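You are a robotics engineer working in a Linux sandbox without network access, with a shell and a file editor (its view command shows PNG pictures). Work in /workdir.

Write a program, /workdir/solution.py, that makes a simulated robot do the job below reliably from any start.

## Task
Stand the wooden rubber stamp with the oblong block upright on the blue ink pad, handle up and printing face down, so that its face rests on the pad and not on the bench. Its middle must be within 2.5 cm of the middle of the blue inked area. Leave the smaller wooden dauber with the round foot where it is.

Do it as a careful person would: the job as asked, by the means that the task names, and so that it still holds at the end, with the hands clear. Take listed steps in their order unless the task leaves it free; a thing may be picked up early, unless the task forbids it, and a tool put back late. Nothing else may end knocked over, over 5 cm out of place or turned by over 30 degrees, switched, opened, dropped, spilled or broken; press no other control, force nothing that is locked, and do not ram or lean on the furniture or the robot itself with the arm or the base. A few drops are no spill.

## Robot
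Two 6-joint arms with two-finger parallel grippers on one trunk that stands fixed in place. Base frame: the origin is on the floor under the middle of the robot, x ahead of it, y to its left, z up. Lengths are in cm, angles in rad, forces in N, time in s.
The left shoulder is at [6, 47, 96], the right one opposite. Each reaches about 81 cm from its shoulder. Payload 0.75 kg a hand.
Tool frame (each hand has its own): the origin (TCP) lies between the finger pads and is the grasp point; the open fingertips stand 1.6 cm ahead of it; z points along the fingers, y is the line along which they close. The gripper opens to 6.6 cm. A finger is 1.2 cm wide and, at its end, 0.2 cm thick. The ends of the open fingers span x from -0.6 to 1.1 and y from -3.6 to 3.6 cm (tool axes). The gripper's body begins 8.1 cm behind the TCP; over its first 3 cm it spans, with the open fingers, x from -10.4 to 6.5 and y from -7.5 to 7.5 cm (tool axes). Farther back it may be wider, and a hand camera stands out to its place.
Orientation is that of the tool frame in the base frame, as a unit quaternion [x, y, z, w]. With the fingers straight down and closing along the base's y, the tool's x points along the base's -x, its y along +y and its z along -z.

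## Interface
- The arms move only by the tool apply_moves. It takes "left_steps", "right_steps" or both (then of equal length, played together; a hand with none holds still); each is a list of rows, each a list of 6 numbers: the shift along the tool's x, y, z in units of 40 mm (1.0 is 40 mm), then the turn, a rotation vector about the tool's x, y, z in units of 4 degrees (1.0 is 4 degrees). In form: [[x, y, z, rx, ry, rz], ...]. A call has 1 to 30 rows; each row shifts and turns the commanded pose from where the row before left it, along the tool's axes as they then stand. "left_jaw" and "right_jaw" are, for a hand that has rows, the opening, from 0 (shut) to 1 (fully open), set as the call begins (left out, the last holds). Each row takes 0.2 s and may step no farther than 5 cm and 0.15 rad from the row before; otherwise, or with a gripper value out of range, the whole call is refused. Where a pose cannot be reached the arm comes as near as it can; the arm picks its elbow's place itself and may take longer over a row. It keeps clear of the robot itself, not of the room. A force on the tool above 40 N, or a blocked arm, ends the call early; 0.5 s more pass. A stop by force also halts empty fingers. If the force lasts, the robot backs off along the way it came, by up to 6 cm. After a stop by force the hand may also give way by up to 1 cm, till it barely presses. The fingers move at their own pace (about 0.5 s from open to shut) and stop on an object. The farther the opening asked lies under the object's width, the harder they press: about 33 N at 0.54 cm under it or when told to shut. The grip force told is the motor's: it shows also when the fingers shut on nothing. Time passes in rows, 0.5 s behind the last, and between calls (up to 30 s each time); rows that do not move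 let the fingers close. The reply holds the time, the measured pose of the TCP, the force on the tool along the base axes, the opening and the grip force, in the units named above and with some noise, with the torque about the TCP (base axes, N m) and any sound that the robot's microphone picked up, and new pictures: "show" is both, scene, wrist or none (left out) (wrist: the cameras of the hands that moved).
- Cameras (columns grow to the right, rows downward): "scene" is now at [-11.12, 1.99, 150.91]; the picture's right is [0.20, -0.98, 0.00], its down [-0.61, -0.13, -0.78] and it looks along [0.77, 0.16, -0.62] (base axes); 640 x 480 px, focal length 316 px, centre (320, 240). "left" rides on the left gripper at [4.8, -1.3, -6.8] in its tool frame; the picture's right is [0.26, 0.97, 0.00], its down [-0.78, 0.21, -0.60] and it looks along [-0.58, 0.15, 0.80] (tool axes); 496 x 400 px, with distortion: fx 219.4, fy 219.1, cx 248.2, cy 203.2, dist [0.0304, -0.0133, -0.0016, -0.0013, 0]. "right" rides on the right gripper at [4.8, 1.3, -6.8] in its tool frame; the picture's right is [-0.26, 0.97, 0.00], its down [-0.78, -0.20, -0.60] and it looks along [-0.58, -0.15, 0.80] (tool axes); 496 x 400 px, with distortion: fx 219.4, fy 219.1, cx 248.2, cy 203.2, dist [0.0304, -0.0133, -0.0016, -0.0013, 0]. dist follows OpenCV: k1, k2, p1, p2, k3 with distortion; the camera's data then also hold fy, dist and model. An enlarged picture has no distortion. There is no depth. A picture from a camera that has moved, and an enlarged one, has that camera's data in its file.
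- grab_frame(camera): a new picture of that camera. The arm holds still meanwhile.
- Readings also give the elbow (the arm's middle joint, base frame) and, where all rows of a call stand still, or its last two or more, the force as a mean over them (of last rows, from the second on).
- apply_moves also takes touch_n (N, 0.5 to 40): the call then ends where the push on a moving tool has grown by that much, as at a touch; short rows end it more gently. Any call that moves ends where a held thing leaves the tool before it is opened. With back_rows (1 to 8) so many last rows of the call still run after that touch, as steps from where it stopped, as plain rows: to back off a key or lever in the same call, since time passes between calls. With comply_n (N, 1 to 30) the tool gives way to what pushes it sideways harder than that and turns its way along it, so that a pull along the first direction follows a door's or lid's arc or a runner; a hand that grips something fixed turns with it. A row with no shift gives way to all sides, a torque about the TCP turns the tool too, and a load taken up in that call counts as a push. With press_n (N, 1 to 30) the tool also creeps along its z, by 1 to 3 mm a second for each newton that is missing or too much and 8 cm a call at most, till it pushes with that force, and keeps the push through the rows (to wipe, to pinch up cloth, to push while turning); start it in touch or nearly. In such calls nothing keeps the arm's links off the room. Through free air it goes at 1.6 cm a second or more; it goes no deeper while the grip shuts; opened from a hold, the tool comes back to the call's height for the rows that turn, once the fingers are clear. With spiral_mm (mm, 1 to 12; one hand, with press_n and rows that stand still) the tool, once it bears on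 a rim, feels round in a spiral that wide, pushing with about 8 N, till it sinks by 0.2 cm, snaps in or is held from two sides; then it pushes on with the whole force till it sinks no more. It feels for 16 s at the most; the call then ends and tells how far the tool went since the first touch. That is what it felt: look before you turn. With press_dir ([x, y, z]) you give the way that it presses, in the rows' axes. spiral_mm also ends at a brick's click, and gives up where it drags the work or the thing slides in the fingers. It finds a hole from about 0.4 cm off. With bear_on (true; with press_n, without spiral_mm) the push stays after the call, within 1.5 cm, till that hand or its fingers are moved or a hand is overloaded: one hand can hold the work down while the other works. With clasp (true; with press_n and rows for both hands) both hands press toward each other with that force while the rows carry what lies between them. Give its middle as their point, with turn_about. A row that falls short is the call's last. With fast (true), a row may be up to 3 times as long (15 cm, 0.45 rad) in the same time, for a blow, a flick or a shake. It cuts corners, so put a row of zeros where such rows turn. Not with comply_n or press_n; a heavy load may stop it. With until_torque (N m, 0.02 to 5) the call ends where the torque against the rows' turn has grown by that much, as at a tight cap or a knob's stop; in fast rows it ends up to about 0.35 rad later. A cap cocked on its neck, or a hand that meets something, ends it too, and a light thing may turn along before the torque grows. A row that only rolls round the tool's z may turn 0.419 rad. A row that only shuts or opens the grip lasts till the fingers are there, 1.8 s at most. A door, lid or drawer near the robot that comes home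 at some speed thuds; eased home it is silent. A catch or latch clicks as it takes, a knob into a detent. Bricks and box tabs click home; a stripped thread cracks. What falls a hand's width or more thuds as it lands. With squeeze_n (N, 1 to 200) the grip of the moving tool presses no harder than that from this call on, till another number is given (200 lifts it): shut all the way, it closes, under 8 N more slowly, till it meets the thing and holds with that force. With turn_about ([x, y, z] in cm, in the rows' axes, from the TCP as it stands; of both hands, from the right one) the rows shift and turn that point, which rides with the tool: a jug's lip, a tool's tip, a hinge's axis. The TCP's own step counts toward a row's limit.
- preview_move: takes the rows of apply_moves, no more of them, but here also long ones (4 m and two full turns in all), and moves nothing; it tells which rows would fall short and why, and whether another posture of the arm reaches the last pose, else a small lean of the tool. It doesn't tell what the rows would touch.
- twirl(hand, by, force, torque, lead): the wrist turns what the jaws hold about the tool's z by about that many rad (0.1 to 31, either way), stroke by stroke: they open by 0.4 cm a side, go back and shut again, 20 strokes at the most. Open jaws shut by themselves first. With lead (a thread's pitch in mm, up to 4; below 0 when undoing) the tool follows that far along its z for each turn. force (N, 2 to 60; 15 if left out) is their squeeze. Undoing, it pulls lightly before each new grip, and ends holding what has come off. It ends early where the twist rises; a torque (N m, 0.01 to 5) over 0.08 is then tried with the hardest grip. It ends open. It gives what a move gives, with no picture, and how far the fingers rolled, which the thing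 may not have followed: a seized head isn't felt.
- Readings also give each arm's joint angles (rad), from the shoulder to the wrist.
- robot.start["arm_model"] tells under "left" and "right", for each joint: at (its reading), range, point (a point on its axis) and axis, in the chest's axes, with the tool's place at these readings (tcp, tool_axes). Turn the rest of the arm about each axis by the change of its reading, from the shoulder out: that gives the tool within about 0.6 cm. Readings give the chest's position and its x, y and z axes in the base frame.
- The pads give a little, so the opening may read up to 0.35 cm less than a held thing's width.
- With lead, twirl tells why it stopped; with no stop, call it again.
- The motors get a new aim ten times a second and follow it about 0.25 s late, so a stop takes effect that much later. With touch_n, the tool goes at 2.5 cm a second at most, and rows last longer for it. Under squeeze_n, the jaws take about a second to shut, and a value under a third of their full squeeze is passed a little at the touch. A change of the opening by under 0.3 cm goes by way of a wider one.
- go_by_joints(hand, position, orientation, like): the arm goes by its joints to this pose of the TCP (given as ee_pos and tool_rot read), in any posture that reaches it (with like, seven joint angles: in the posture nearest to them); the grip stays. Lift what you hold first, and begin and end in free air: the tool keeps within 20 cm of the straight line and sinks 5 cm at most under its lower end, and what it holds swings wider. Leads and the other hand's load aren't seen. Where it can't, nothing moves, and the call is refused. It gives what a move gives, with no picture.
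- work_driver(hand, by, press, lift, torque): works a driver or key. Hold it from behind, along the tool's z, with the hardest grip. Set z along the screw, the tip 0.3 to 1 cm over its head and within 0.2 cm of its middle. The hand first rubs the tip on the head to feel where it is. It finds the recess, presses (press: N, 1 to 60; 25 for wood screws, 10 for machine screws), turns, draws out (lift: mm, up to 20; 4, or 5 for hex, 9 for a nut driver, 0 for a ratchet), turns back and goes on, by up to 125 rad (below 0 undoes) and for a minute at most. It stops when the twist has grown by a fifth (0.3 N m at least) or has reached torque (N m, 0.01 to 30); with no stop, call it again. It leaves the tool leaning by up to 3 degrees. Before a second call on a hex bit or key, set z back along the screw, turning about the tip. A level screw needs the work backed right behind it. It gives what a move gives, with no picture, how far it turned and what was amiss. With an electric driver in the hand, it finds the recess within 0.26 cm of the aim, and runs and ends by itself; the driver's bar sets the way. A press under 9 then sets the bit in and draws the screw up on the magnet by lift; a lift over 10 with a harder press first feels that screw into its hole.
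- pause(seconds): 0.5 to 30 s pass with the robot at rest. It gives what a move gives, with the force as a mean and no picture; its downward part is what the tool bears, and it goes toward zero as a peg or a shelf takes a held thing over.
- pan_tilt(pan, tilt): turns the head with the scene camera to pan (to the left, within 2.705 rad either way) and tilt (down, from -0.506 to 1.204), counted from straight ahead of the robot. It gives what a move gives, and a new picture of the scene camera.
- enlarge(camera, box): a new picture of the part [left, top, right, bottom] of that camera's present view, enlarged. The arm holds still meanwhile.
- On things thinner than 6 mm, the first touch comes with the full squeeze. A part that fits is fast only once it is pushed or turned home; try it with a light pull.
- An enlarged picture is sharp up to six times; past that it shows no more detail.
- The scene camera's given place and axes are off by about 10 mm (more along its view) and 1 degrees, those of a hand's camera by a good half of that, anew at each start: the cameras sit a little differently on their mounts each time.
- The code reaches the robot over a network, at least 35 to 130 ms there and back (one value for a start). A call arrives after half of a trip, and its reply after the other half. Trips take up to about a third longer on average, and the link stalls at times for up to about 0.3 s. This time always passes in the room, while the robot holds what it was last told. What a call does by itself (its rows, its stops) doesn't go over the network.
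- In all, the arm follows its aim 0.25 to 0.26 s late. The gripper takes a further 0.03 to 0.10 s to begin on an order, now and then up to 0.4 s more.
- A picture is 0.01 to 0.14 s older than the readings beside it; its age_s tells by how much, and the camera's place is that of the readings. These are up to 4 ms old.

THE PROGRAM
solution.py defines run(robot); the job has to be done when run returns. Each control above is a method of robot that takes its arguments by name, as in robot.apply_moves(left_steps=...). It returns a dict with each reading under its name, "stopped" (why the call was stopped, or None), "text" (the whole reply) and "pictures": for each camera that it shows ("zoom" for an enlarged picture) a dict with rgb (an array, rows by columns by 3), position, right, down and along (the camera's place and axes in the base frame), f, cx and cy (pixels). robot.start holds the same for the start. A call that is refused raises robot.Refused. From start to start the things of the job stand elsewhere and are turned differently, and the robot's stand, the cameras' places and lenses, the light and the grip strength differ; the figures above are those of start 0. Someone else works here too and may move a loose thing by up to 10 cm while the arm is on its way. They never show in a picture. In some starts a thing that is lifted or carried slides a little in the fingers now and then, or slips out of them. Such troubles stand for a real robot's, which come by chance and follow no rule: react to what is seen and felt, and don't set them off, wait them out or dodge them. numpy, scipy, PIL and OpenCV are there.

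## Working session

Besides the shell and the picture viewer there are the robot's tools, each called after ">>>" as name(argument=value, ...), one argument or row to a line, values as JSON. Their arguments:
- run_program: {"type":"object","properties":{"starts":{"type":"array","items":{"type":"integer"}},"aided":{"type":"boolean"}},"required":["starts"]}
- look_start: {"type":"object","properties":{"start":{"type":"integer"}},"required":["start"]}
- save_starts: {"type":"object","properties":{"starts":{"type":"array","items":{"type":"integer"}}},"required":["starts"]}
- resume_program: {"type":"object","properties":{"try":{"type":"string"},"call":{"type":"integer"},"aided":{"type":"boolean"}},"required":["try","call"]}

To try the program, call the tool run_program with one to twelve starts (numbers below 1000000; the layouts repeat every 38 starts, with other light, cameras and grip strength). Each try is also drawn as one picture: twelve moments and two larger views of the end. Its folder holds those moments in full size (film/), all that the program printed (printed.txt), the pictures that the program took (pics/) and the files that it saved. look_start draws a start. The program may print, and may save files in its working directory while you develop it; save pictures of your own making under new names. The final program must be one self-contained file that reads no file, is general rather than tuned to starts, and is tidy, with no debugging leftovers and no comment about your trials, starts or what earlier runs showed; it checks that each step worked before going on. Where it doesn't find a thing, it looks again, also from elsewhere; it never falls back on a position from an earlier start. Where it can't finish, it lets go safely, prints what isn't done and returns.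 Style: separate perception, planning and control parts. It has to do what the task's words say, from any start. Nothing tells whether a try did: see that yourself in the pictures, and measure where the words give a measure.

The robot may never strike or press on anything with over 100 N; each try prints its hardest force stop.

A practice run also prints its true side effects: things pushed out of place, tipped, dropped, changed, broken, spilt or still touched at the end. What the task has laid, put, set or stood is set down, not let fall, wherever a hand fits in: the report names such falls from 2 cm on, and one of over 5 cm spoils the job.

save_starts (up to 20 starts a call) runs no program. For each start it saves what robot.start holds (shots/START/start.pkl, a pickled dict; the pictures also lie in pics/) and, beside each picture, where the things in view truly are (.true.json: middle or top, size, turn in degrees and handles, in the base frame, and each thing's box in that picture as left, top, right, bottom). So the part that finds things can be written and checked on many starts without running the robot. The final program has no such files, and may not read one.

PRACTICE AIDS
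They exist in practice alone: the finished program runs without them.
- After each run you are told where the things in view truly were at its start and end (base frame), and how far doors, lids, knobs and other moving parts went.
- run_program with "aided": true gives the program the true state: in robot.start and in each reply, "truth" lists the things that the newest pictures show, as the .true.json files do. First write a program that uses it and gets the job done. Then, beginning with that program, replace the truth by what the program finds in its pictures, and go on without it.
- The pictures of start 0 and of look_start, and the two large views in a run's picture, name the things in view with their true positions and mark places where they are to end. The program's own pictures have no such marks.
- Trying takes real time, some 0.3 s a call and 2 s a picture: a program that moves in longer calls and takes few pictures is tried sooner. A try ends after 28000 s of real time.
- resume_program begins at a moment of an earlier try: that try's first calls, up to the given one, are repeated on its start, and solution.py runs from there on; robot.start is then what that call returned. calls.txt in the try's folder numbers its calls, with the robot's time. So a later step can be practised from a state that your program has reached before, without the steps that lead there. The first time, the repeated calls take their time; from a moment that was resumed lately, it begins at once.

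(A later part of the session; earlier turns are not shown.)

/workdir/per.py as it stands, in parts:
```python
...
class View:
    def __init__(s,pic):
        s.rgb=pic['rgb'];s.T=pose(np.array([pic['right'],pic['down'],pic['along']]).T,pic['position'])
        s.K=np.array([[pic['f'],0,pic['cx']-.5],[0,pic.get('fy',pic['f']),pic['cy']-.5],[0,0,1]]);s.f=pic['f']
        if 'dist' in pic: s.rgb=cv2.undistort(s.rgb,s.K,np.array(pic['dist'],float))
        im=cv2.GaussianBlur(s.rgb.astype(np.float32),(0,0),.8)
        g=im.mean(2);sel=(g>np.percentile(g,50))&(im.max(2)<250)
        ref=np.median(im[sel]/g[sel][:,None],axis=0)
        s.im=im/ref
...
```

View /workdir/tmp/b.png

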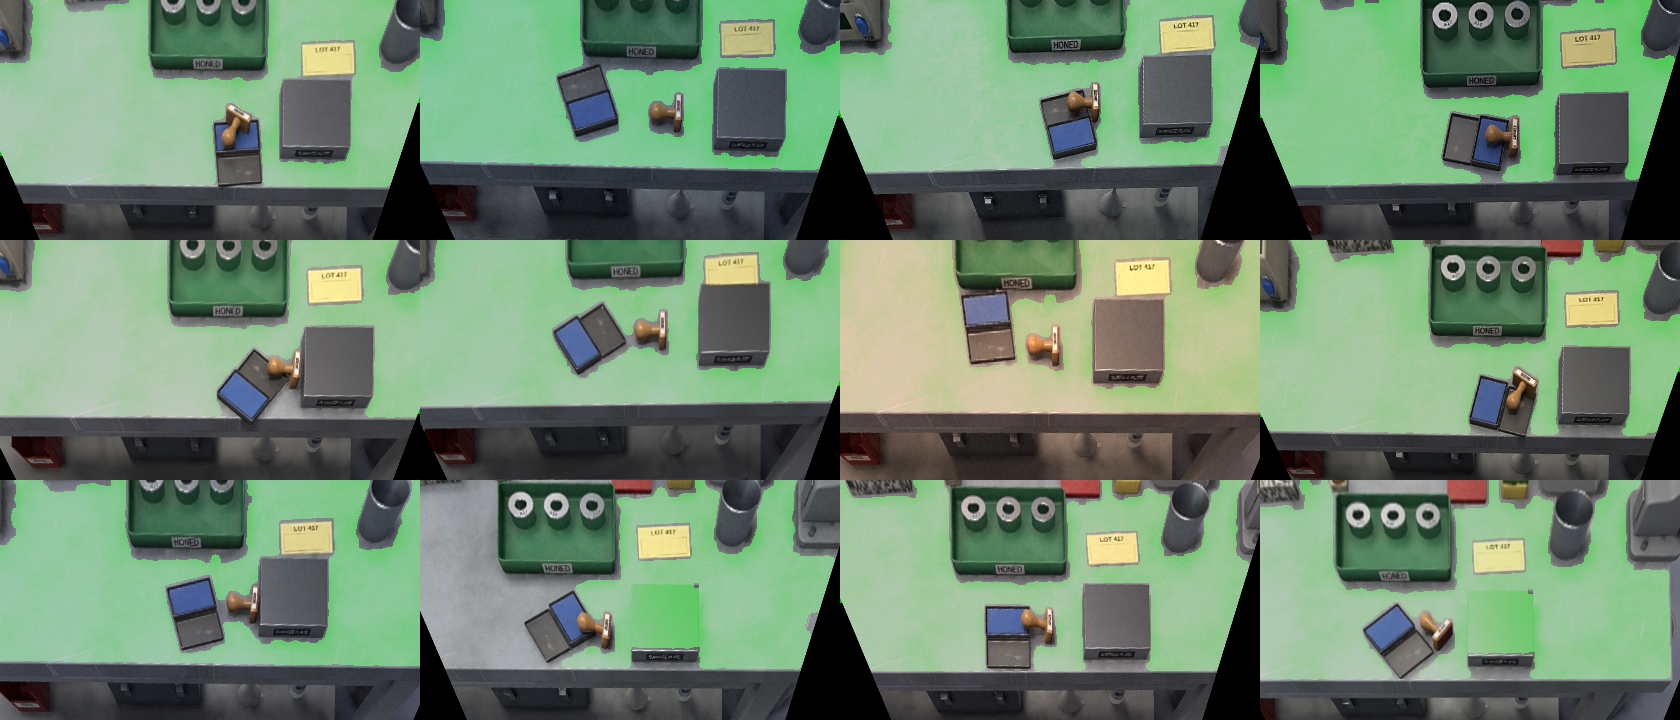

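```bash
cd /workdir; mkdir -p src; cat > src/1_geometry.py <<'E'
"""Stand the rubber stamp upright on the blue ink pad.

Perception fits outline models of the stamp, the ink and the fingers to the pictures.
Planning picks the cheapest chain of pick-and-place legs that the arms can reach.
Control carries out one leg by sight; then the bench is looked at anew.
Lengths are in cm, angles in rad, poses are 4 x 4 matrices.
"""
from dataclasses import dataclass

import cv2
import numpy as np
from numpy.linalg import inv, norm
from scipy import ndimage
from scipy.optimize import least_squares
from scipy.spatial.transform import Rotation

# ======================================================================================
# Geometry and the shapes of things
# ======================================================================================

X, Y, Z = np.eye(3)
DEG = np.pi / 180
SIDES = {"left": 1, "right": -1}


def turn(rotvec):
    return Rotation.from_rotvec(rotvec).as_matrix()


def rotvec_of(rotation):
    return Rotation.from_matrix(rotation).as_rotvec()


def pose(rotation=np.eye(3), position=(0, 0, 0)):
    out = np.eye(4)
    out[:3, :3], out[:3, 3] = rotation, position
    return out


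def shifted(frame, shift):
    return pose(frame[:3, :3], frame[:3, 3] + shift)


def nudged(frame, shift, rotvec, pivot):
    """The frame turned about the pivot and then shifted."""
    rotation = turn(rotvec)
    return pose(rotation, pivot - rotation @ pivot + shift) @ frame


def between(start, end, share):
    rotvec = rotvec_of(end[:3, :3] @ start[:3, :3].T)
    return nudged(start, (end[:3, 3] - start[:3, 3]) * share, rotvec * share, start[:3, 3])


def waypoints(start, end, step, swing):
    """Poses on the straight way to the end, at most a step and a swing apart."""
    change = inv(start) @ end
    count = int(max(norm(change[:3, 3]) / step, norm(rotvec_of(change[:3, :3])) / swing)) + 1
    return [between(start, end, (k + 1) / count) for k in range(count)]


def placed(frame, points):
    return np.asarray(points) @ frame[:3, :3].T + frame[:3, 3]


def heading(vector):
    return np.arctan2(vector[1], vector[0])


def lean(frame):
    """Angle between the frame's z and the vertical."""
    return np.arccos(np.clip(frame[2, 2], -1, 1))


def hand_rotation(azimuth, dip):
    """Fingers toward the azimuth and dipping down, jaws level, hand camera underneath."""
    return turn(Z * azimuth) @ turn(Y * (np.pi / 2 + dip))


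def box(xs, ys, zs):
    return np.array([[x, y, z] for x in xs for y in ys for z in zs], float)


def lathed(profile):
    angles = np.arange(24) * np.pi / 12
    return np.array([[r * np.cos(a), r * np.sin(a), z] for z, r in profile for a in angles])


def rounded_slab(length, width, corner, levels):
    """Points of a slab with round corners; levels are pairs of height and inset."""
    return np.array([[sx * (length / 2 - corner + (corner - inset) * np.cos(a)),
                      sy * (width / 2 - corner + (corner - inset) * np.sin(a)), z]
                     for z, inset in levels for sx in (-1, 1) for sy in (-1, 1)
                     for a in np.linspace(0, np.pi / 2, 4)])


@dataclass
class Shape:
    """Convex parts of one colour, and patches (points, outward normal) of another."""
    parts: list
    patches: tuple = ()

    @property
    def points(self):
        return np.vstack(self.parts)


# Stamp frame: origin in the middle of the printing face, x along the block, z up the handle.
KNOB = np.array([0, 0, 6.15])
KNOB_RADIUS = 1.55
STAMP_MIDDLE = np.array([0, 0, 3.9])
RUBBER = box((-2.95, 2.95), (-1.45, 1.45), (0, 0.4))
BLOCK = rounded_slab(6.2, 3.2, 0.4, [(0.4, 0.15), (0.55, 0), (1.65, 0), (1.8, 0.15)])
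NECK = lathed([(1.8, 0.85), (3.7, 0.68)])
HEAD = lathed([(3.7, 0.68), (5.5, 1.4), (6.1, 1.56), (6.8, 1.42), (7.4, 0.85), (7.8, 0.02)])
STAMP = Shape([BLOCK, NECK, HEAD],
              ((box((-2.4, 2.4), (1.6,), (0.65, 1.55)), Y),
               (box((-2.4, 2.4), (-1.6,), (0.65, 1.55)), -Y), (RUBBER, -Z)))
STAMP_POINTS = np.vstack([STAMP.points, RUBBER])
UPRIGHT = np.eye(3)
ON_SIDE = turn(X * -89.5 * DEG)
ON_END = turn(X * -109 * DEG) @ turn(Z * np.pi / 2)

# Pad frame: origin in the middle of the ink's surface, x along it, y toward the open lid.
INK_HALF = np.array([4.8, 2.9])
INK = Shape([rounded_slab(*2 * INK_HALF, 0.15, [(0, 0)])])
CASE_HALF = np.array([5.5, 3.6])
INK_HEIGHT, RIM_HEIGHT, LID_HEIGHT = 1.4, 1.6, 0.45
ROUGH_BENCH_HEIGHT = 85.0
CLUTTER_HEIGHT = 3.3

FULL_OPENING = 6.6


def finger_parts(opening, whole=False):
    """Convex parts of both fingers in the tool frame: their ends, or all of them."""
    tip = box((-0.28, 0.72), (0, 0.16), (1.6,))
    waist = box((-1.3, 1.36), (0.27, 1.38), (-1.4,))
    knuckle = box((-2.0, 1.8), (0.4, 2.1), (-3.2,))
    root = box((-2.7, 3.0), (0.4, 2.4), (-4.3, -5.5))
    pairs = [(tip, waist), (waist, knuckle), (knuckle, root)] if whole else [(tip, waist)]
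    return [(np.vstack(pair) + Y * opening / 2) * (1, sign, 1) for sign in (-1, 1) for pair in pairs]


def body_points(side):
    """Outermost points of the gripper's rail, bracket and camera in the tool frame."""
    lens = -1.4 * SIDES[side] + np.array([-1.0, 1.0])
    return np.vstack([box((-3.3, 2.2), np.linspace(-7.5, 7.5, 7), (-7.2,)),
                      box((3.0,), np.linspace(-7.5, 7.5, 5), (-9.5,)),
                      box((-10.2,), (-2.2, 2.2), (-8.6,)), box((-11.0,), (-2.2, 2.2), (-11.0,)),
                      box((6.5,), lens, (-7.8,)), box((5.6,), lens, (-6.6,))])


E
cat > src/2_perception.py <<'E'
# ======================================================================================
# Perception
# ======================================================================================

def disk(radius):
    return cv2.getStructuringElement(cv2.MORPH_ELLIPSE, (2 * int(radius) + 1,) * 2)


def grown(mask, radius):
    return cv2.dilate(mask.astype(np.uint8), disk(radius)) > 0


def shrunk(mask, radius):
    return ~grown(~mask, radius)


def blobs(mask, least=1):
    """The connected regions of a mask with at least so many pixels, largest first."""
    _, labels, stats, _ = cv2.connectedComponentsWithStats(mask.astype(np.uint8))
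    areas = stats[1:, cv2.CC_STAT_AREA]
    return [labels == k + 1 for k in np.argsort(-areas) if areas[k] >= least]


def centroid(mask):
    return np.argwhere(mask).mean(axis=0)[::-1]


def border(mask):
    contours, _ = cv2.findContours(mask.astype(np.uint8), cv2.RETR_LIST, cv2.CHAIN_APPROX_NONE)
    return np.vstack([c[:, 0] for c in contours]) if contours else np.zeros((0, 2), int)


def camera_pose(picture):
    axes = np.array([picture["right"], picture["down"], picture["along"]]).T
    return pose(turn(rotvec_of(axes)), picture["position"])


class Lens:
    """The pinhole geometry of a picture, taken from a pose."""

    def __init__(self, picture, frame):
        self.frame = frame
        self.size = np.array(picture["rgb"].shape[1::-1])
        self.focal = np.array([picture["f"], picture.get("fy", picture["f"])])
        self.centre = np.array([picture["cx"], picture["cy"]]) - 0.5

    def depth(self, point):
        return (point - self.frame[:3, 3]) @ self.frame[:3, 2]

    def pixels_per_cm(self, point):
        return self.focal[0] / max(self.depth(point), 1.0)

    def project(self, points):
        local = (points - self.frame[:3, 3]) @ self.frame[:3, :3]
        return local[..., :2] / np.maximum(local[..., 2:], 0.5) * self.focal + self.centre

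    def ray(self, pixel):
        return self.frame[:3, :3] @ np.append((pixel - self.centre) / self.focal, 1)

    def on_level(self, pixel, height):
        ray = self.ray(pixel)
        return self.frame[:3, 3] + ray * (height - self.frame[2, 3]) / min(ray[2], -1e-3)


class View(Lens):
    """A picture, freed of distortion and colour cast, with the pixels known to be hidden."""

    def __init__(self, picture, frame):
        super().__init__(picture, frame)
        image = np.asarray(picture["rgb"], np.float32)
        if picture.get("dist") is not None:
            matrix = np.vstack([np.c_[np.diag(self.focal), self.centre], Z])
            maps = cv2.initUndistortRectifyMap(matrix, np.array(picture["dist"], float), None, matrix,
                                               tuple(map(int, self.size)), cv2.CV_32FC1)
            image = cv2.remap(image, *maps, cv2.INTER_LINEAR, borderMode=cv2.BORDER_REPLICATE)
        self.image = cv2.GaussianBlur(image, (0, 0), 0.9)
        self.hidden = np.zeros(image.shape[:2], bool)

    def colour_cast(self):
        """The colour of the brighter half of the picture, which is taken to be grey."""
        grey = self.image.mean(axis=2)
        bright = grey >= max(np.median(grey), 1)
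        return np.median(self.image[bright] / grey[bright][:, None], axis=0)

    def wood(self):
        red, green, blue = np.log(self.image + 6).transpose(2, 0, 1)
        warm = red - blue
        mask = (warm > 0.25) & (red - green > 0.25 * warm) & (green - blue > 0.2 * warm)
        mask = shrunk(grown(mask, 1), 1)
        glints = ndimage.binary_fill_holes(mask)
        return grown(shrunk(glints & ~self.hidden, 1), 1)

    def ink(self):
        red, green, blue = np.log(self.image + 6).transpose(2, 0, 1)
        excess = self.image[..., 2] - self.image[..., 0]
        mask = (blue - red > 0.35) & (blue - green > 0.2) & (excess > 0.45 * cv2.dilate(excess, disk(3)))
        return grown(shrunk(mask & ~self.hidden, 1), 1)

    def cover(self, parts, frame):
        """The pixels that convex parts cover when they stand at the frame."""
        mask = np.zeros(self.hidden.shape, np.uint8)
        for part in parts:
            corners = np.round(self.project(placed(frame, part)) * 8).astype(np.int32)
            cv2.fillConvexPoly(mask, cv2.convexHull(corners), 1, shift=3)
        return mask > 0

    def hide(self, parts, frame, margin):
        scale = self.pixels_per_cm(frame[:3, 3])
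        self.hidden |= grown(self.cover(parts, frame), min(margin * scale + 1, 30))

    def outline(self, mask):
        """Border pixels of the mask that are the thing's own edge."""
        usable = ~grown(self.hidden, 3)
        usable[:3] = usable[-3:] = usable[:, :3] = usable[:, -3:] = False
        pixels = border(mask)
        pixels = pixels[usable[pixels[:, 1], pixels[:, 0]]]
        return pixels[::max(1, len(pixels) // 200)].astype(float)

    def facing_patches(self, shape, frame):
        eye = placed(inv(frame), self.frame[:3, 3])
        return [points for points, normal in shape.patches if (eye - points[0]) @ normal > 0]

    def gaps(self, shape, frame, pixels):
        """Signed distances of border pixels from the outline of the shape at the frame."""
        def outside(part):
            corners = self.project(placed(frame, part))
            hull = corners[cv2.convexHull(corners.astype(np.float32), returnPoints=False)[:, 0]]
            edges = np.roll(hull, -1, axis=0) - hull
            normals = edges[:, ::-1] * (1, -1) / (norm(edges, axis=1)[:, None] + 1e-9)
            return (pixels @ normals.T - (normals * hull).sum(axis=1)).max(axis=1)

        gaps = np.min([outside(part) for part in shape.parts], axis=0) + 0.5
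        for patch in self.facing_patches(shape, frame):
            other = 0.5 - outside(patch)
            gaps = np.where(np.abs(other) < -gaps, other, gaps)
        return gaps

    def match(self, shape, frame, mask):
        """Overlap (0 to 1) between the mask and what should be seen of the shape."""
        judged = ~self.hidden & ~self.cover(self.facing_patches(shape, frame), frame)
        model = self.cover(shape.parts, frame)
        return (model & mask & judged).sum() / max(((model | mask) & judged).sum(), 1)


@dataclass
class Sighting:
    frame: np.ndarray
    match: float


def best(sightings):
    return max(sightings, key=lambda s: s.match, default=Sighting(np.eye(4), 0.0))


def fit_outline(view, shape, pixels, guess, spread, pivot, start=None, softness=(0.4, 0.05)):
    """The pose at which the shape's outline runs through the pixels.

    The spread tells how far it may plausibly shift and turn (about the pivot) from the guess.
    """
    change = np.zeros(6) if start is None else np.r_[start, 0, 0, 0]
    for soft in softness:
        scale = max(soft * view.pixels_per_cm(guess[:3, 3]), 1.0)

        def residuals(x):
            gaps = view.gaps(shape, nudged(guess, x[:3], x[3:], pivot), pixels) / scale
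            robust = np.sign(gaps) * np.sqrt(np.log1p(gaps ** 2) * 60 / len(pixels))
            return np.r_[robust, x / spread]

        def jacobian(x):
            here = residuals(x)
            return np.array([residuals(x + step) - here for step in np.eye(6) * 1e-4]).T / 1e-4

        change = least_squares(residuals, change, jacobian, method="lm", x_scale=[1, 1, 1, 0.2, 0.2, 0.2],
                               ftol=1e-4, max_nfev=40).x
    return nudged(guess, change[:3], change[3:], pivot)


def fit_mask(view, shape, mask, guess, spread, **options):
    pixels = view.outline(mask)
    if len(pixels) < 25:
        return Sighting(guess, 0.0)
    options.setdefault("pivot", placed(guess, shape.points.mean(axis=0)))
    frame = fit_outline(view, shape, pixels, guess, np.array(spread), **options)
    return Sighting(frame, view.match(shape, frame, mask))


def resting(rotation, spot, height):
    """The stamp so turned, with its middle over the spot and its lowest point at the height."""
    position = np.append(spot[:2] - (rotation @ STAMP_MIDDLE)[:2], height - (STAMP_POINTS @ rotation[2]).min())
    return pose(rotation, position)


def lying_yaw(stamp):
    return heading(stamp[:3, 2]) - np.pi / 2


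def nearest_rest(stamp):
    """The way of resting on a flat top that is nearest to the stamp's pose, and its yaw."""
    if lean(stamp) < 40 * DEG:
        return UPRIGHT, heading(stamp[:3, 0])
    return (ON_END if abs(stamp[2, 0]) > 0.8 else ON_SIDE), lying_yaw(stamp)


def pad_relief(pad, points, margin=0.0):
    """Height of the ink pad over the bench under each point."""
    local = (points[..., :2] - pad[:2, 3]) @ pad[:2, :2]

    def within(half, offset=0.0):
        return (np.abs(local - (0, offset)) < half).all(axis=-1)

    return np.select([within(INK_HALF + 0.4 - margin), within(CASE_HALF + margin),
                      within(CASE_HALF + margin, 2 * CASE_HALF[1])], [INK_HEIGHT, RIM_HEIGHT, LID_HEIGHT])


def candidate_spots(view, mask, height, least, most):
    """Where on the near bench the mask has regions of a fitting size (cm^2), largest first."""
    spots = []
    for blob in blobs(grown(mask, 1), 25):
        spot = view.on_level(centroid(blob), height)
        if least < blob.sum() / view.pixels_per_cm(spot) ** 2 < most and 30 < spot[0] < 88 and abs(spot[1]) < 70:
            spots.append(spot)
    return spots[:3]


def region_near(view, mask, spot, join):
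    """The region of the mask around the spot; pieces up to join cm apart belong together."""
    scale = view.pixels_per_cm(spot)
    regions = [blob & mask for blob in blobs(grown(mask, join * scale / 2))]
    regions = [region for region in regions if region.sum() > 2 * scale ** 2]
    return min(regions, key=lambda region: norm(centroid(region) - view.project(spot)), default=None)


def slid_onto(view, shape, guess, mask, height):
    """The guess, slid along the bench till its silhouette is centred on the mask."""
    model = view.cover(shape.parts, guess) & ~view.hidden
    if model.any():
        guess = shifted(guess, view.on_level(centroid(mask), height) - view.on_level(centroid(model), height))
    return Sighting(guess, view.match(shape, guess, mask))


def locate_pad(view, spot):
    """The pose of the ink near the spot; its apparent size tells the height of the bench."""
    for blob in blobs(grown(view.wood(), 0.5 * view.pixels_per_cm(spot)), 1500):
        view.hidden |= ndimage.binary_fill_holes(blob)
    mask = region_near(view, view.ink(), spot, join=4.0)
    if mask is None:
        return best([])
    guesses = [slid_onto(view, INK, pose(turn(Z * yaw), spot), mask, spot[2])
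               for yaw in np.arange(0, 180, 15) * DEG]
    guesses.sort(key=lambda guess: -guess.match)
    seen = best(fit_mask(view, INK, mask, guess.frame, (3, 3, 2, 0.01, 0.01, 0.3)) for guess in guesses[:3])
    lid = [box((-4.5, 4.5), (4.5, 10.0), (-1.0,))]

    def lid_brightness(frame):
        pixels = view.image[view.cover(lid, frame) & ~view.hidden].mean(axis=1)
        return np.percentile(pixels, 80) if len(pixels) else np.inf

    ways = [pose(turn(Z * (heading(seen.frame[:3, 0]) + flip)), seen.frame[:3, 3]) for flip in (0, np.pi)]
    return Sighting(min(ways, key=lid_brightness), seen.match)


def locate_stamp(view, spot, pad):
    """The pose of the stamp near the spot, however it rests on the bench or the pad."""
    mask = region_near(view, view.wood(), spot, join=0.6)
    if mask is None:
        return best([])
    level = pad[2, 3] - INK_HEIGHT
    height = level + float(pad_relief(pad, spot))
    fits = []
    for rest, span, tries in ((ON_SIDE, 360, 2), (ON_END, 360, 1), (UPRIGHT, 180, 2)):
        guesses = [slid_onto(view, STAMP, resting(turn(Z * yaw) @ rest, spot, height), mask, height + 2)
                   for yaw in np.arange(0, span, 15) * DEG]
        guesses.sort(key=lambda guess: -guess.match)
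        fits += [fit_mask(view, STAMP, mask, guess.frame, (3, 3, 1, 0.15, 0.15, 0.4)) for guess in guesses[:tries]]
    seen = best(fits)
    return Sighting(grounded(seen.frame, view.frame[:3, 3], pad), seen.match)


def grounded(stamp, eye, pad):
    """The stamp, slid along the line of sight till it rests on the bench or the pad."""
    middle = placed(stamp, STAMP_MIDDLE)
    rest, yaw = nearest_rest(stamp)
    flat = turn(Z * yaw) @ rest
    stamp = min((stamp, stamp @ pose(turn(Z * np.pi))), key=lambda s: norm(s[:3, :3] - flat))
    error = rotvec_of(flat @ stamp[:3, :3].T)
    if norm(error) < 8 * DEG and not pad_relief(pad, placed(stamp, STAMP_POINTS), -0.5).any():
        stamp = nudged(stamp, 0, error, middle)
    ray = (middle - eye) / norm(middle - eye)
    slides = np.arange(-4, 4, 0.05)
    points = placed(stamp, STAMP_POINTS) + slides[:, None, None] * ray
    air = (points[..., 2] - pad_relief(pad, points, -0.2)).min(axis=1) - (pad[2, 3] - INK_HEIGHT)
    return shifted(stamp, slides[np.argmin(np.abs(air) + 0.15 * np.abs(slides))] * ray)


def track(view, shape, mask, guess, shift, swing):
    """The pose of a thing that is expected at the guess, give or take a shift and a swing."""
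    middle = placed(guess, shape.points.mean(axis=0))
    scale = view.pixels_per_cm(middle)
    model = view.cover(shape.parts, guess) & ~view.hidden
    nearby = ndimage.distance_transform_edt(~model) < (0.5 + shift) * scale
    regions = [blob for blob in blobs(mask, 0.15 * scale ** 2) if (blob & nearby).any()]
    if not regions or not model.any():
        return Sighting(guess, 0.0)
    mask = np.any(regions, axis=0)
    offset = (view.ray(centroid(mask)) - view.ray(centroid(model))) * view.depth(middle)
    spread = (shift,) * 3 + (swing,) * 3
    return best(fit_mask(view, shape, mask, guess, spread, start=start) for start in (np.zeros(3), offset))


def track_held(view, tool, held, pinch):
    """The stamp's pose in the tool frame; it may have slid, or swung about the pinched point."""
    mask = view.wood()
    guess = tool @ held
    pivot = placed(guess, pinch)
    seen = track(view, STAMP, mask, guess, 0.6, 0.12)
    if seen.match < 0.9:
        swung = [nudged(guess, 0, tool[:3, 1] * angle * DEG, pivot) for angle in (-75, -50, -25, 25, 50, 75)]
        other = best(track(view, STAMP, mask, frame, 0.8, 0.2) for frame in swung)
        seen = other if other.match > seen.match + 0.02 else seen
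    return Sighting(inv(tool) @ seen.frame, seen.match)


def calibrate_mount(views):
    """A hand camera's true pose in the tool frame, from the open fingers; None if unclear.

    The views are given in the tool frame. What is dark in all of them is finger.
    """
    view = views[0]
    grey = np.max([v.image.mean(axis=2) for v in views], axis=0)
    dark = np.percentile(grey[130:280], 75) / 3
    high, low = cv2.dilate(grey, disk(3)), cv2.erode(grey, disk(3))
    mask = (grey < dark) | ((low < dark) & (grey < (high + low) / 2))
    mask[:100] = mask[320:] = False
    fingers = sorted(blobs(mask, 2000)[:2], key=lambda blob: centroid(blob)[0])
    if len(fingers) < 2:
        return None
    ends = []
    for finger, sign in zip(fingers, (-1, 1)):
        pixels = border(finger).astype(np.float32)
        tip, root = view.project(np.array([[0, sign * 3.3, 1.6], [0, sign * 4.0, -1.0]]))
        pixels = pixels[norm(pixels - pixels[np.argmax(pixels @ (tip - root))], axis=1) < 60]
        hull = cv2.convexHull(pixels)
        ends += [p for p in pixels[::2] if cv2.pointPolygonTest(hull, tuple(map(float, p)), True) < 3]
    shape, ends = Shape(finger_parts(FULL_OPENING)), np.array(ends, float)
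    seen = fit_outline(view, shape, ends, np.eye(4), np.repeat([0.6, 0.008], 3), view.frame[:3, 3],
                       softness=(0.6, 0.12, 0.03))
    clear = len(ends) > 80 and np.abs(view.gaps(shape, seen, ends)).mean() < 0.5
    return inv(seen) @ view.frame if clear else None


class BenchMap:
    """What stands on the bench, as a grid of heights, and where its top is bare."""
    CELL = 0.25
    CORNER = np.array([30.0, -55.0])
    CELLS = (260, 460)

    def __init__(self, view, pad, stamp):
        self.level = pad[2, 3] - INK_HEIGHT
        flat = np.moveaxis(np.indices(self.CELLS), 0, -1) * self.CELL + self.CORNER
        grid = np.dstack([flat, np.full(self.CELLS, self.level)])
        pixels = view.project(grid).astype(np.float32)

        def from_above(image):
            return cv2.remap(image.astype(np.float32), pixels, None, cv2.INTER_LINEAR)

        in_view = from_above(np.ones(view.hidden.shape)) > 0.99
        case = box((-CASE_HALF[0], CASE_HALF[0]), (-CASE_HALF[1], 3 * CASE_HALF[1]), (-INK_HEIGHT, 0.2))
        known = view.cover([case], pad) | view.cover([STAMP_POINTS], stamp)
        known = grown(from_above(known) > 0.5, 4)
        bare, top = self._bare_top(np.log(from_above(view.image) + 10), in_view)
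        clutter = self._clutter(top & in_view & ~bare & ~known)
        relief = np.maximum(pad_relief(pad, grid, 0.5), CLUTTER_HEIGHT * grown(clutter, 2))
        self.heights = (self.level + relief).astype(np.float32)
        self.wide_heights = cv2.dilate(self.heights, disk(8))
        self.room = ndimage.distance_transform_edt(top & in_view & (relief == 0)) * self.CELL
        self.inland = ndimage.distance_transform_edt(top) * self.CELL

    def _bare_top(self, colour, in_view):
        """The cells that have the bench's own colour, and those behind its front edge."""
        smooth = cv2.morphologyEx(colour, cv2.MORPH_GRADIENT, disk(1)).max(axis=2) < 0.12
        plain = blobs(shrunk(smooth & in_view, 4))
        rows, columns = np.indices(self.CELLS)
        u, v = rows / self.CELLS[0], columns / self.CELLS[1]
        terms = np.dstack([np.ones(self.CELLS), u, v, v * v])
        bare = plain[0]
        for _ in range(3):
            off = colour - terms @ np.linalg.lstsq(terms[bare], colour[bare], rcond=None)[0]
            alike = (np.abs(off.mean(axis=2)) < 0.16) & (np.ptp(off, axis=2) < 0.12) & in_view
            bare = np.any([plain[0]] + [p for p in plain[1:4] if p.sum() > 6000 and alike[p].mean() > 0.5], axis=0)
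        across = np.flatnonzero(bare.any(axis=0))
        first = bare.argmax(axis=0)[across] - 5
        along_edge = first < np.percentile(first, 20) + 10
        top = rows >= np.polyval(np.polyfit(across[along_edge], first[along_edge], 1), columns)
        return alike & top, top

    def _clutter(self, foreign):
        """Footprints of other things. A top may look like the bench, so none is shallower than wide."""
        clutter = np.zeros(self.CELLS, bool)
        for blob in blobs(grown(shrunk(foreign, 3), 3), 200):
            front = np.flatnonzero(blob.any(axis=1))[0]
            face = blob[front:front + 14].any(axis=0)
            clutter |= blob
            clutter[front:front + face.sum(), face] = True
        return clutter

    def at(self, layer, points):
        cells = np.rint((points[..., :2] - self.CORNER) / self.CELL).astype(int)
        cells = np.clip(cells, 0, np.array(self.CELLS) - 1)
        return layer[cells[..., 0], cells[..., 1]]


@dataclass
class Scene:
    pad: np.ndarray
    stamp: np.ndarray
    bench: BenchMap

    @property
    def offset(self):
        """How far the stamp's middle is from the middle of the ink."""
        return norm(placed(self.stamp, STAMP_MIDDLE)[:2] - self.pad[:2, 3])

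    @property
    def overhang(self):
        """How far the printing face reaches beyond the ink."""
        return (np.abs(placed(inv(self.pad) @ self.stamp, RUBBER)[:, :2]) - INK_HALF).max()

    @property
    def standing(self):
        return lean(self.stamp) < 12 * DEG and self.offset < 2.0

    @property
    def done(self):
        return self.standing and self.overhang < 0.2


E
cat > tmp/t6.py <<'E'
import pickle,glob,time,sys
exec(open('src/1_geometry.py').read()+open('src/2_perception.py').read())
np.set_printoptions(precision=2,suppress=True,linewidth=170)
ims=[];maps=[];obs=[]
for d in sorted(glob.glob('runs/006_*')):
    log=pickle.load(open(d+'/log.pkl','rb'));t0=time.time()
    vs=[View(log[i][2]['pictures']['zoom'],camera_pose(log[i][2]['pictures']['zoom'])) for i in (-3,-2,-1)]
    cast=vs[0].colour_cast()
    for v in vs: v.image/=cast
    tr=log[-3][2]['truth'];ts=tr[0];tp=tr[1];tl=[t for t in tr if t['name']=='ink pad' and 'centre' in t]
    ps=candidate_spots(vs[0],vs[0].ink(),86.4,4,70);ss=candidate_spots(vs[0],vs[0].wood(),87,5,50)
    pad=locate_pad(vs[2],ps[0]);st=locate_stamp(vs[1],ss[0],pad.frame);e=pad.frame[:3,3]-tp['top']
    b=BenchMap(vs[0],pad.frame,st.frame)
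    print(d[9:],len(ps),len(ss),'pad %.3f'%pad.match,e,'%.0f'%((heading(pad.frame[:3,0])/DEG-tp['yaw']+180)%360-180),'stamp %.3f'%st.match,placed(st.frame,STAMP_MIDDLE)-ts['centre']-e,placed(st.frame,KNOB)[2]-e[2]-ts['handles'][0][2],'yaw %.0f/%.0f tilt %.0f/%.0f roll %.0f'%(lying_yaw(st.frame)/DEG,ts['yaw'],lean(st.frame)/DEG,ts['tilt'],np.arcsin(st.frame[2,0])/DEG),'%.1fs'%(time.time()-t0))
    v=vs[1];m=region_near(v,v.wood(),ss[0],.6);obs.append((v,st.frame,v.outline(m)))
    im=np.clip(v.image[...,::-1],0,255).astype(np.uint8).copy()
    for q in border(m): im[q[1],q[0]]=(0,0,255)
    for q in border(v.cover(STAMP.parts,st.frame)): im[q[1],q[0]]=(0,255,0)
    c=centroid(m).astype(int);ims.append(cv2.getRectSubPix(im,(230,260),tuple(map(float,c))))
    h=np.dstack([(b.heights-b.level)*70,np.minimum(b.room*20,255),(b.inland>0)*80])[::-1,::-1].astype(np.uint8);ims.append(cv2.resize(h,(400,260)))
cv2.imwrite('tmp/a.png',np.vstack([np.hstack(ims[k:k+6]) for k in range(0,24,6)]))
E
python3 tmp/t6.py
```

```text
start1 3 1 pad 0.976 [-2.2  -0.36  2.27] -1 stamp 0.917 [ 0.47 -0.03 -0.27] -0.45788166218093806 yaw 61/63 tilt 95/91 roll 1 0.6s
start11 1 1 pad 0.984 [-3.5  -0.33  3.45] -1 stamp 0.943 [-0.27  0.54  0.02] 0.04029746288185265 yaw -1/0 tilt 90/89 roll 0 0.6s
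start13 2 1 pad 0.985 [-3.17 -0.2   2.72] 1 stamp 0.924 [-0.07  0.07  0.11] -0.004929309736525056 yaw 1/1 tilt 88/86 roll -0 0.7s
start14 2 1 pad 0.981 [-3.72 -0.1   4.69] 0 stamp 0.936 [ 0.4  -0.05 -0.27] -0.35579736089808023 yaw 1/-1 tilt 82/81 roll 7 0.7s
start16 2 1 pad 0.983 [-1.67 -1.31  4.09] -1 stamp 0.931 [-0.29  0.33  0.2 ] 0.1310411501525408 yaw -5/-4 tilt 87/85 roll -4 0.6s
start18 2 1 pad 0.983 [-4.04 -2.18  3.84] -0 stamp 0.954 [0.33 0.92 0.02] 0.035279564807197517 yaw -0/0 tilt 90/89 roll -0 0.6s
start24 1 1 pad 0.984 [-0.6   0.61  4.22] -180 stamp 0.934 [0.04 0.28 0.04] 0.05466991981735703 yaw -1/0 tilt 90/89 roll 0 0.7s
start25 2 1 pad 0.985 [-5.39 -1.29  3.51] -0 stamp 0.892 [-0.29  0.32  0.03] -0.009122183680545959 yaw 56/58 tilt 96/95 roll 1 0.6s
start27 2 1 pad 0.981 [-1.64 -0.54  2.03] -0 stamp 0.940 [0.   0.33 0.01] 0.03396689454882562 yaw -5/-4 tilt 90/89 roll -0 0.6s
start34 1 1 pad 0.983 [-4.32 -0.72  3.63] -0 stamp 0.924 [0.18 0.07 0.06] -0.07626248994276352 yaw -8/-5 tilt 78/74 roll 0 0.7s
start5 1 1 pad 0.986 [-3.09  1.75  1.66] -0 stamp 0.879 [0.04 0.05 0.14] -0.1697480427122855 yaw -10/0 tilt 83/73 roll -6 0.8s
start7 1 1 pad 0.979 [-5.28  0.34  1.77] -0 stamp 0.632 [-1.71  0.18  1.64] 1.5542495545321913 yaw -46/-39 tilt 92/89 roll -72 0.6s
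```

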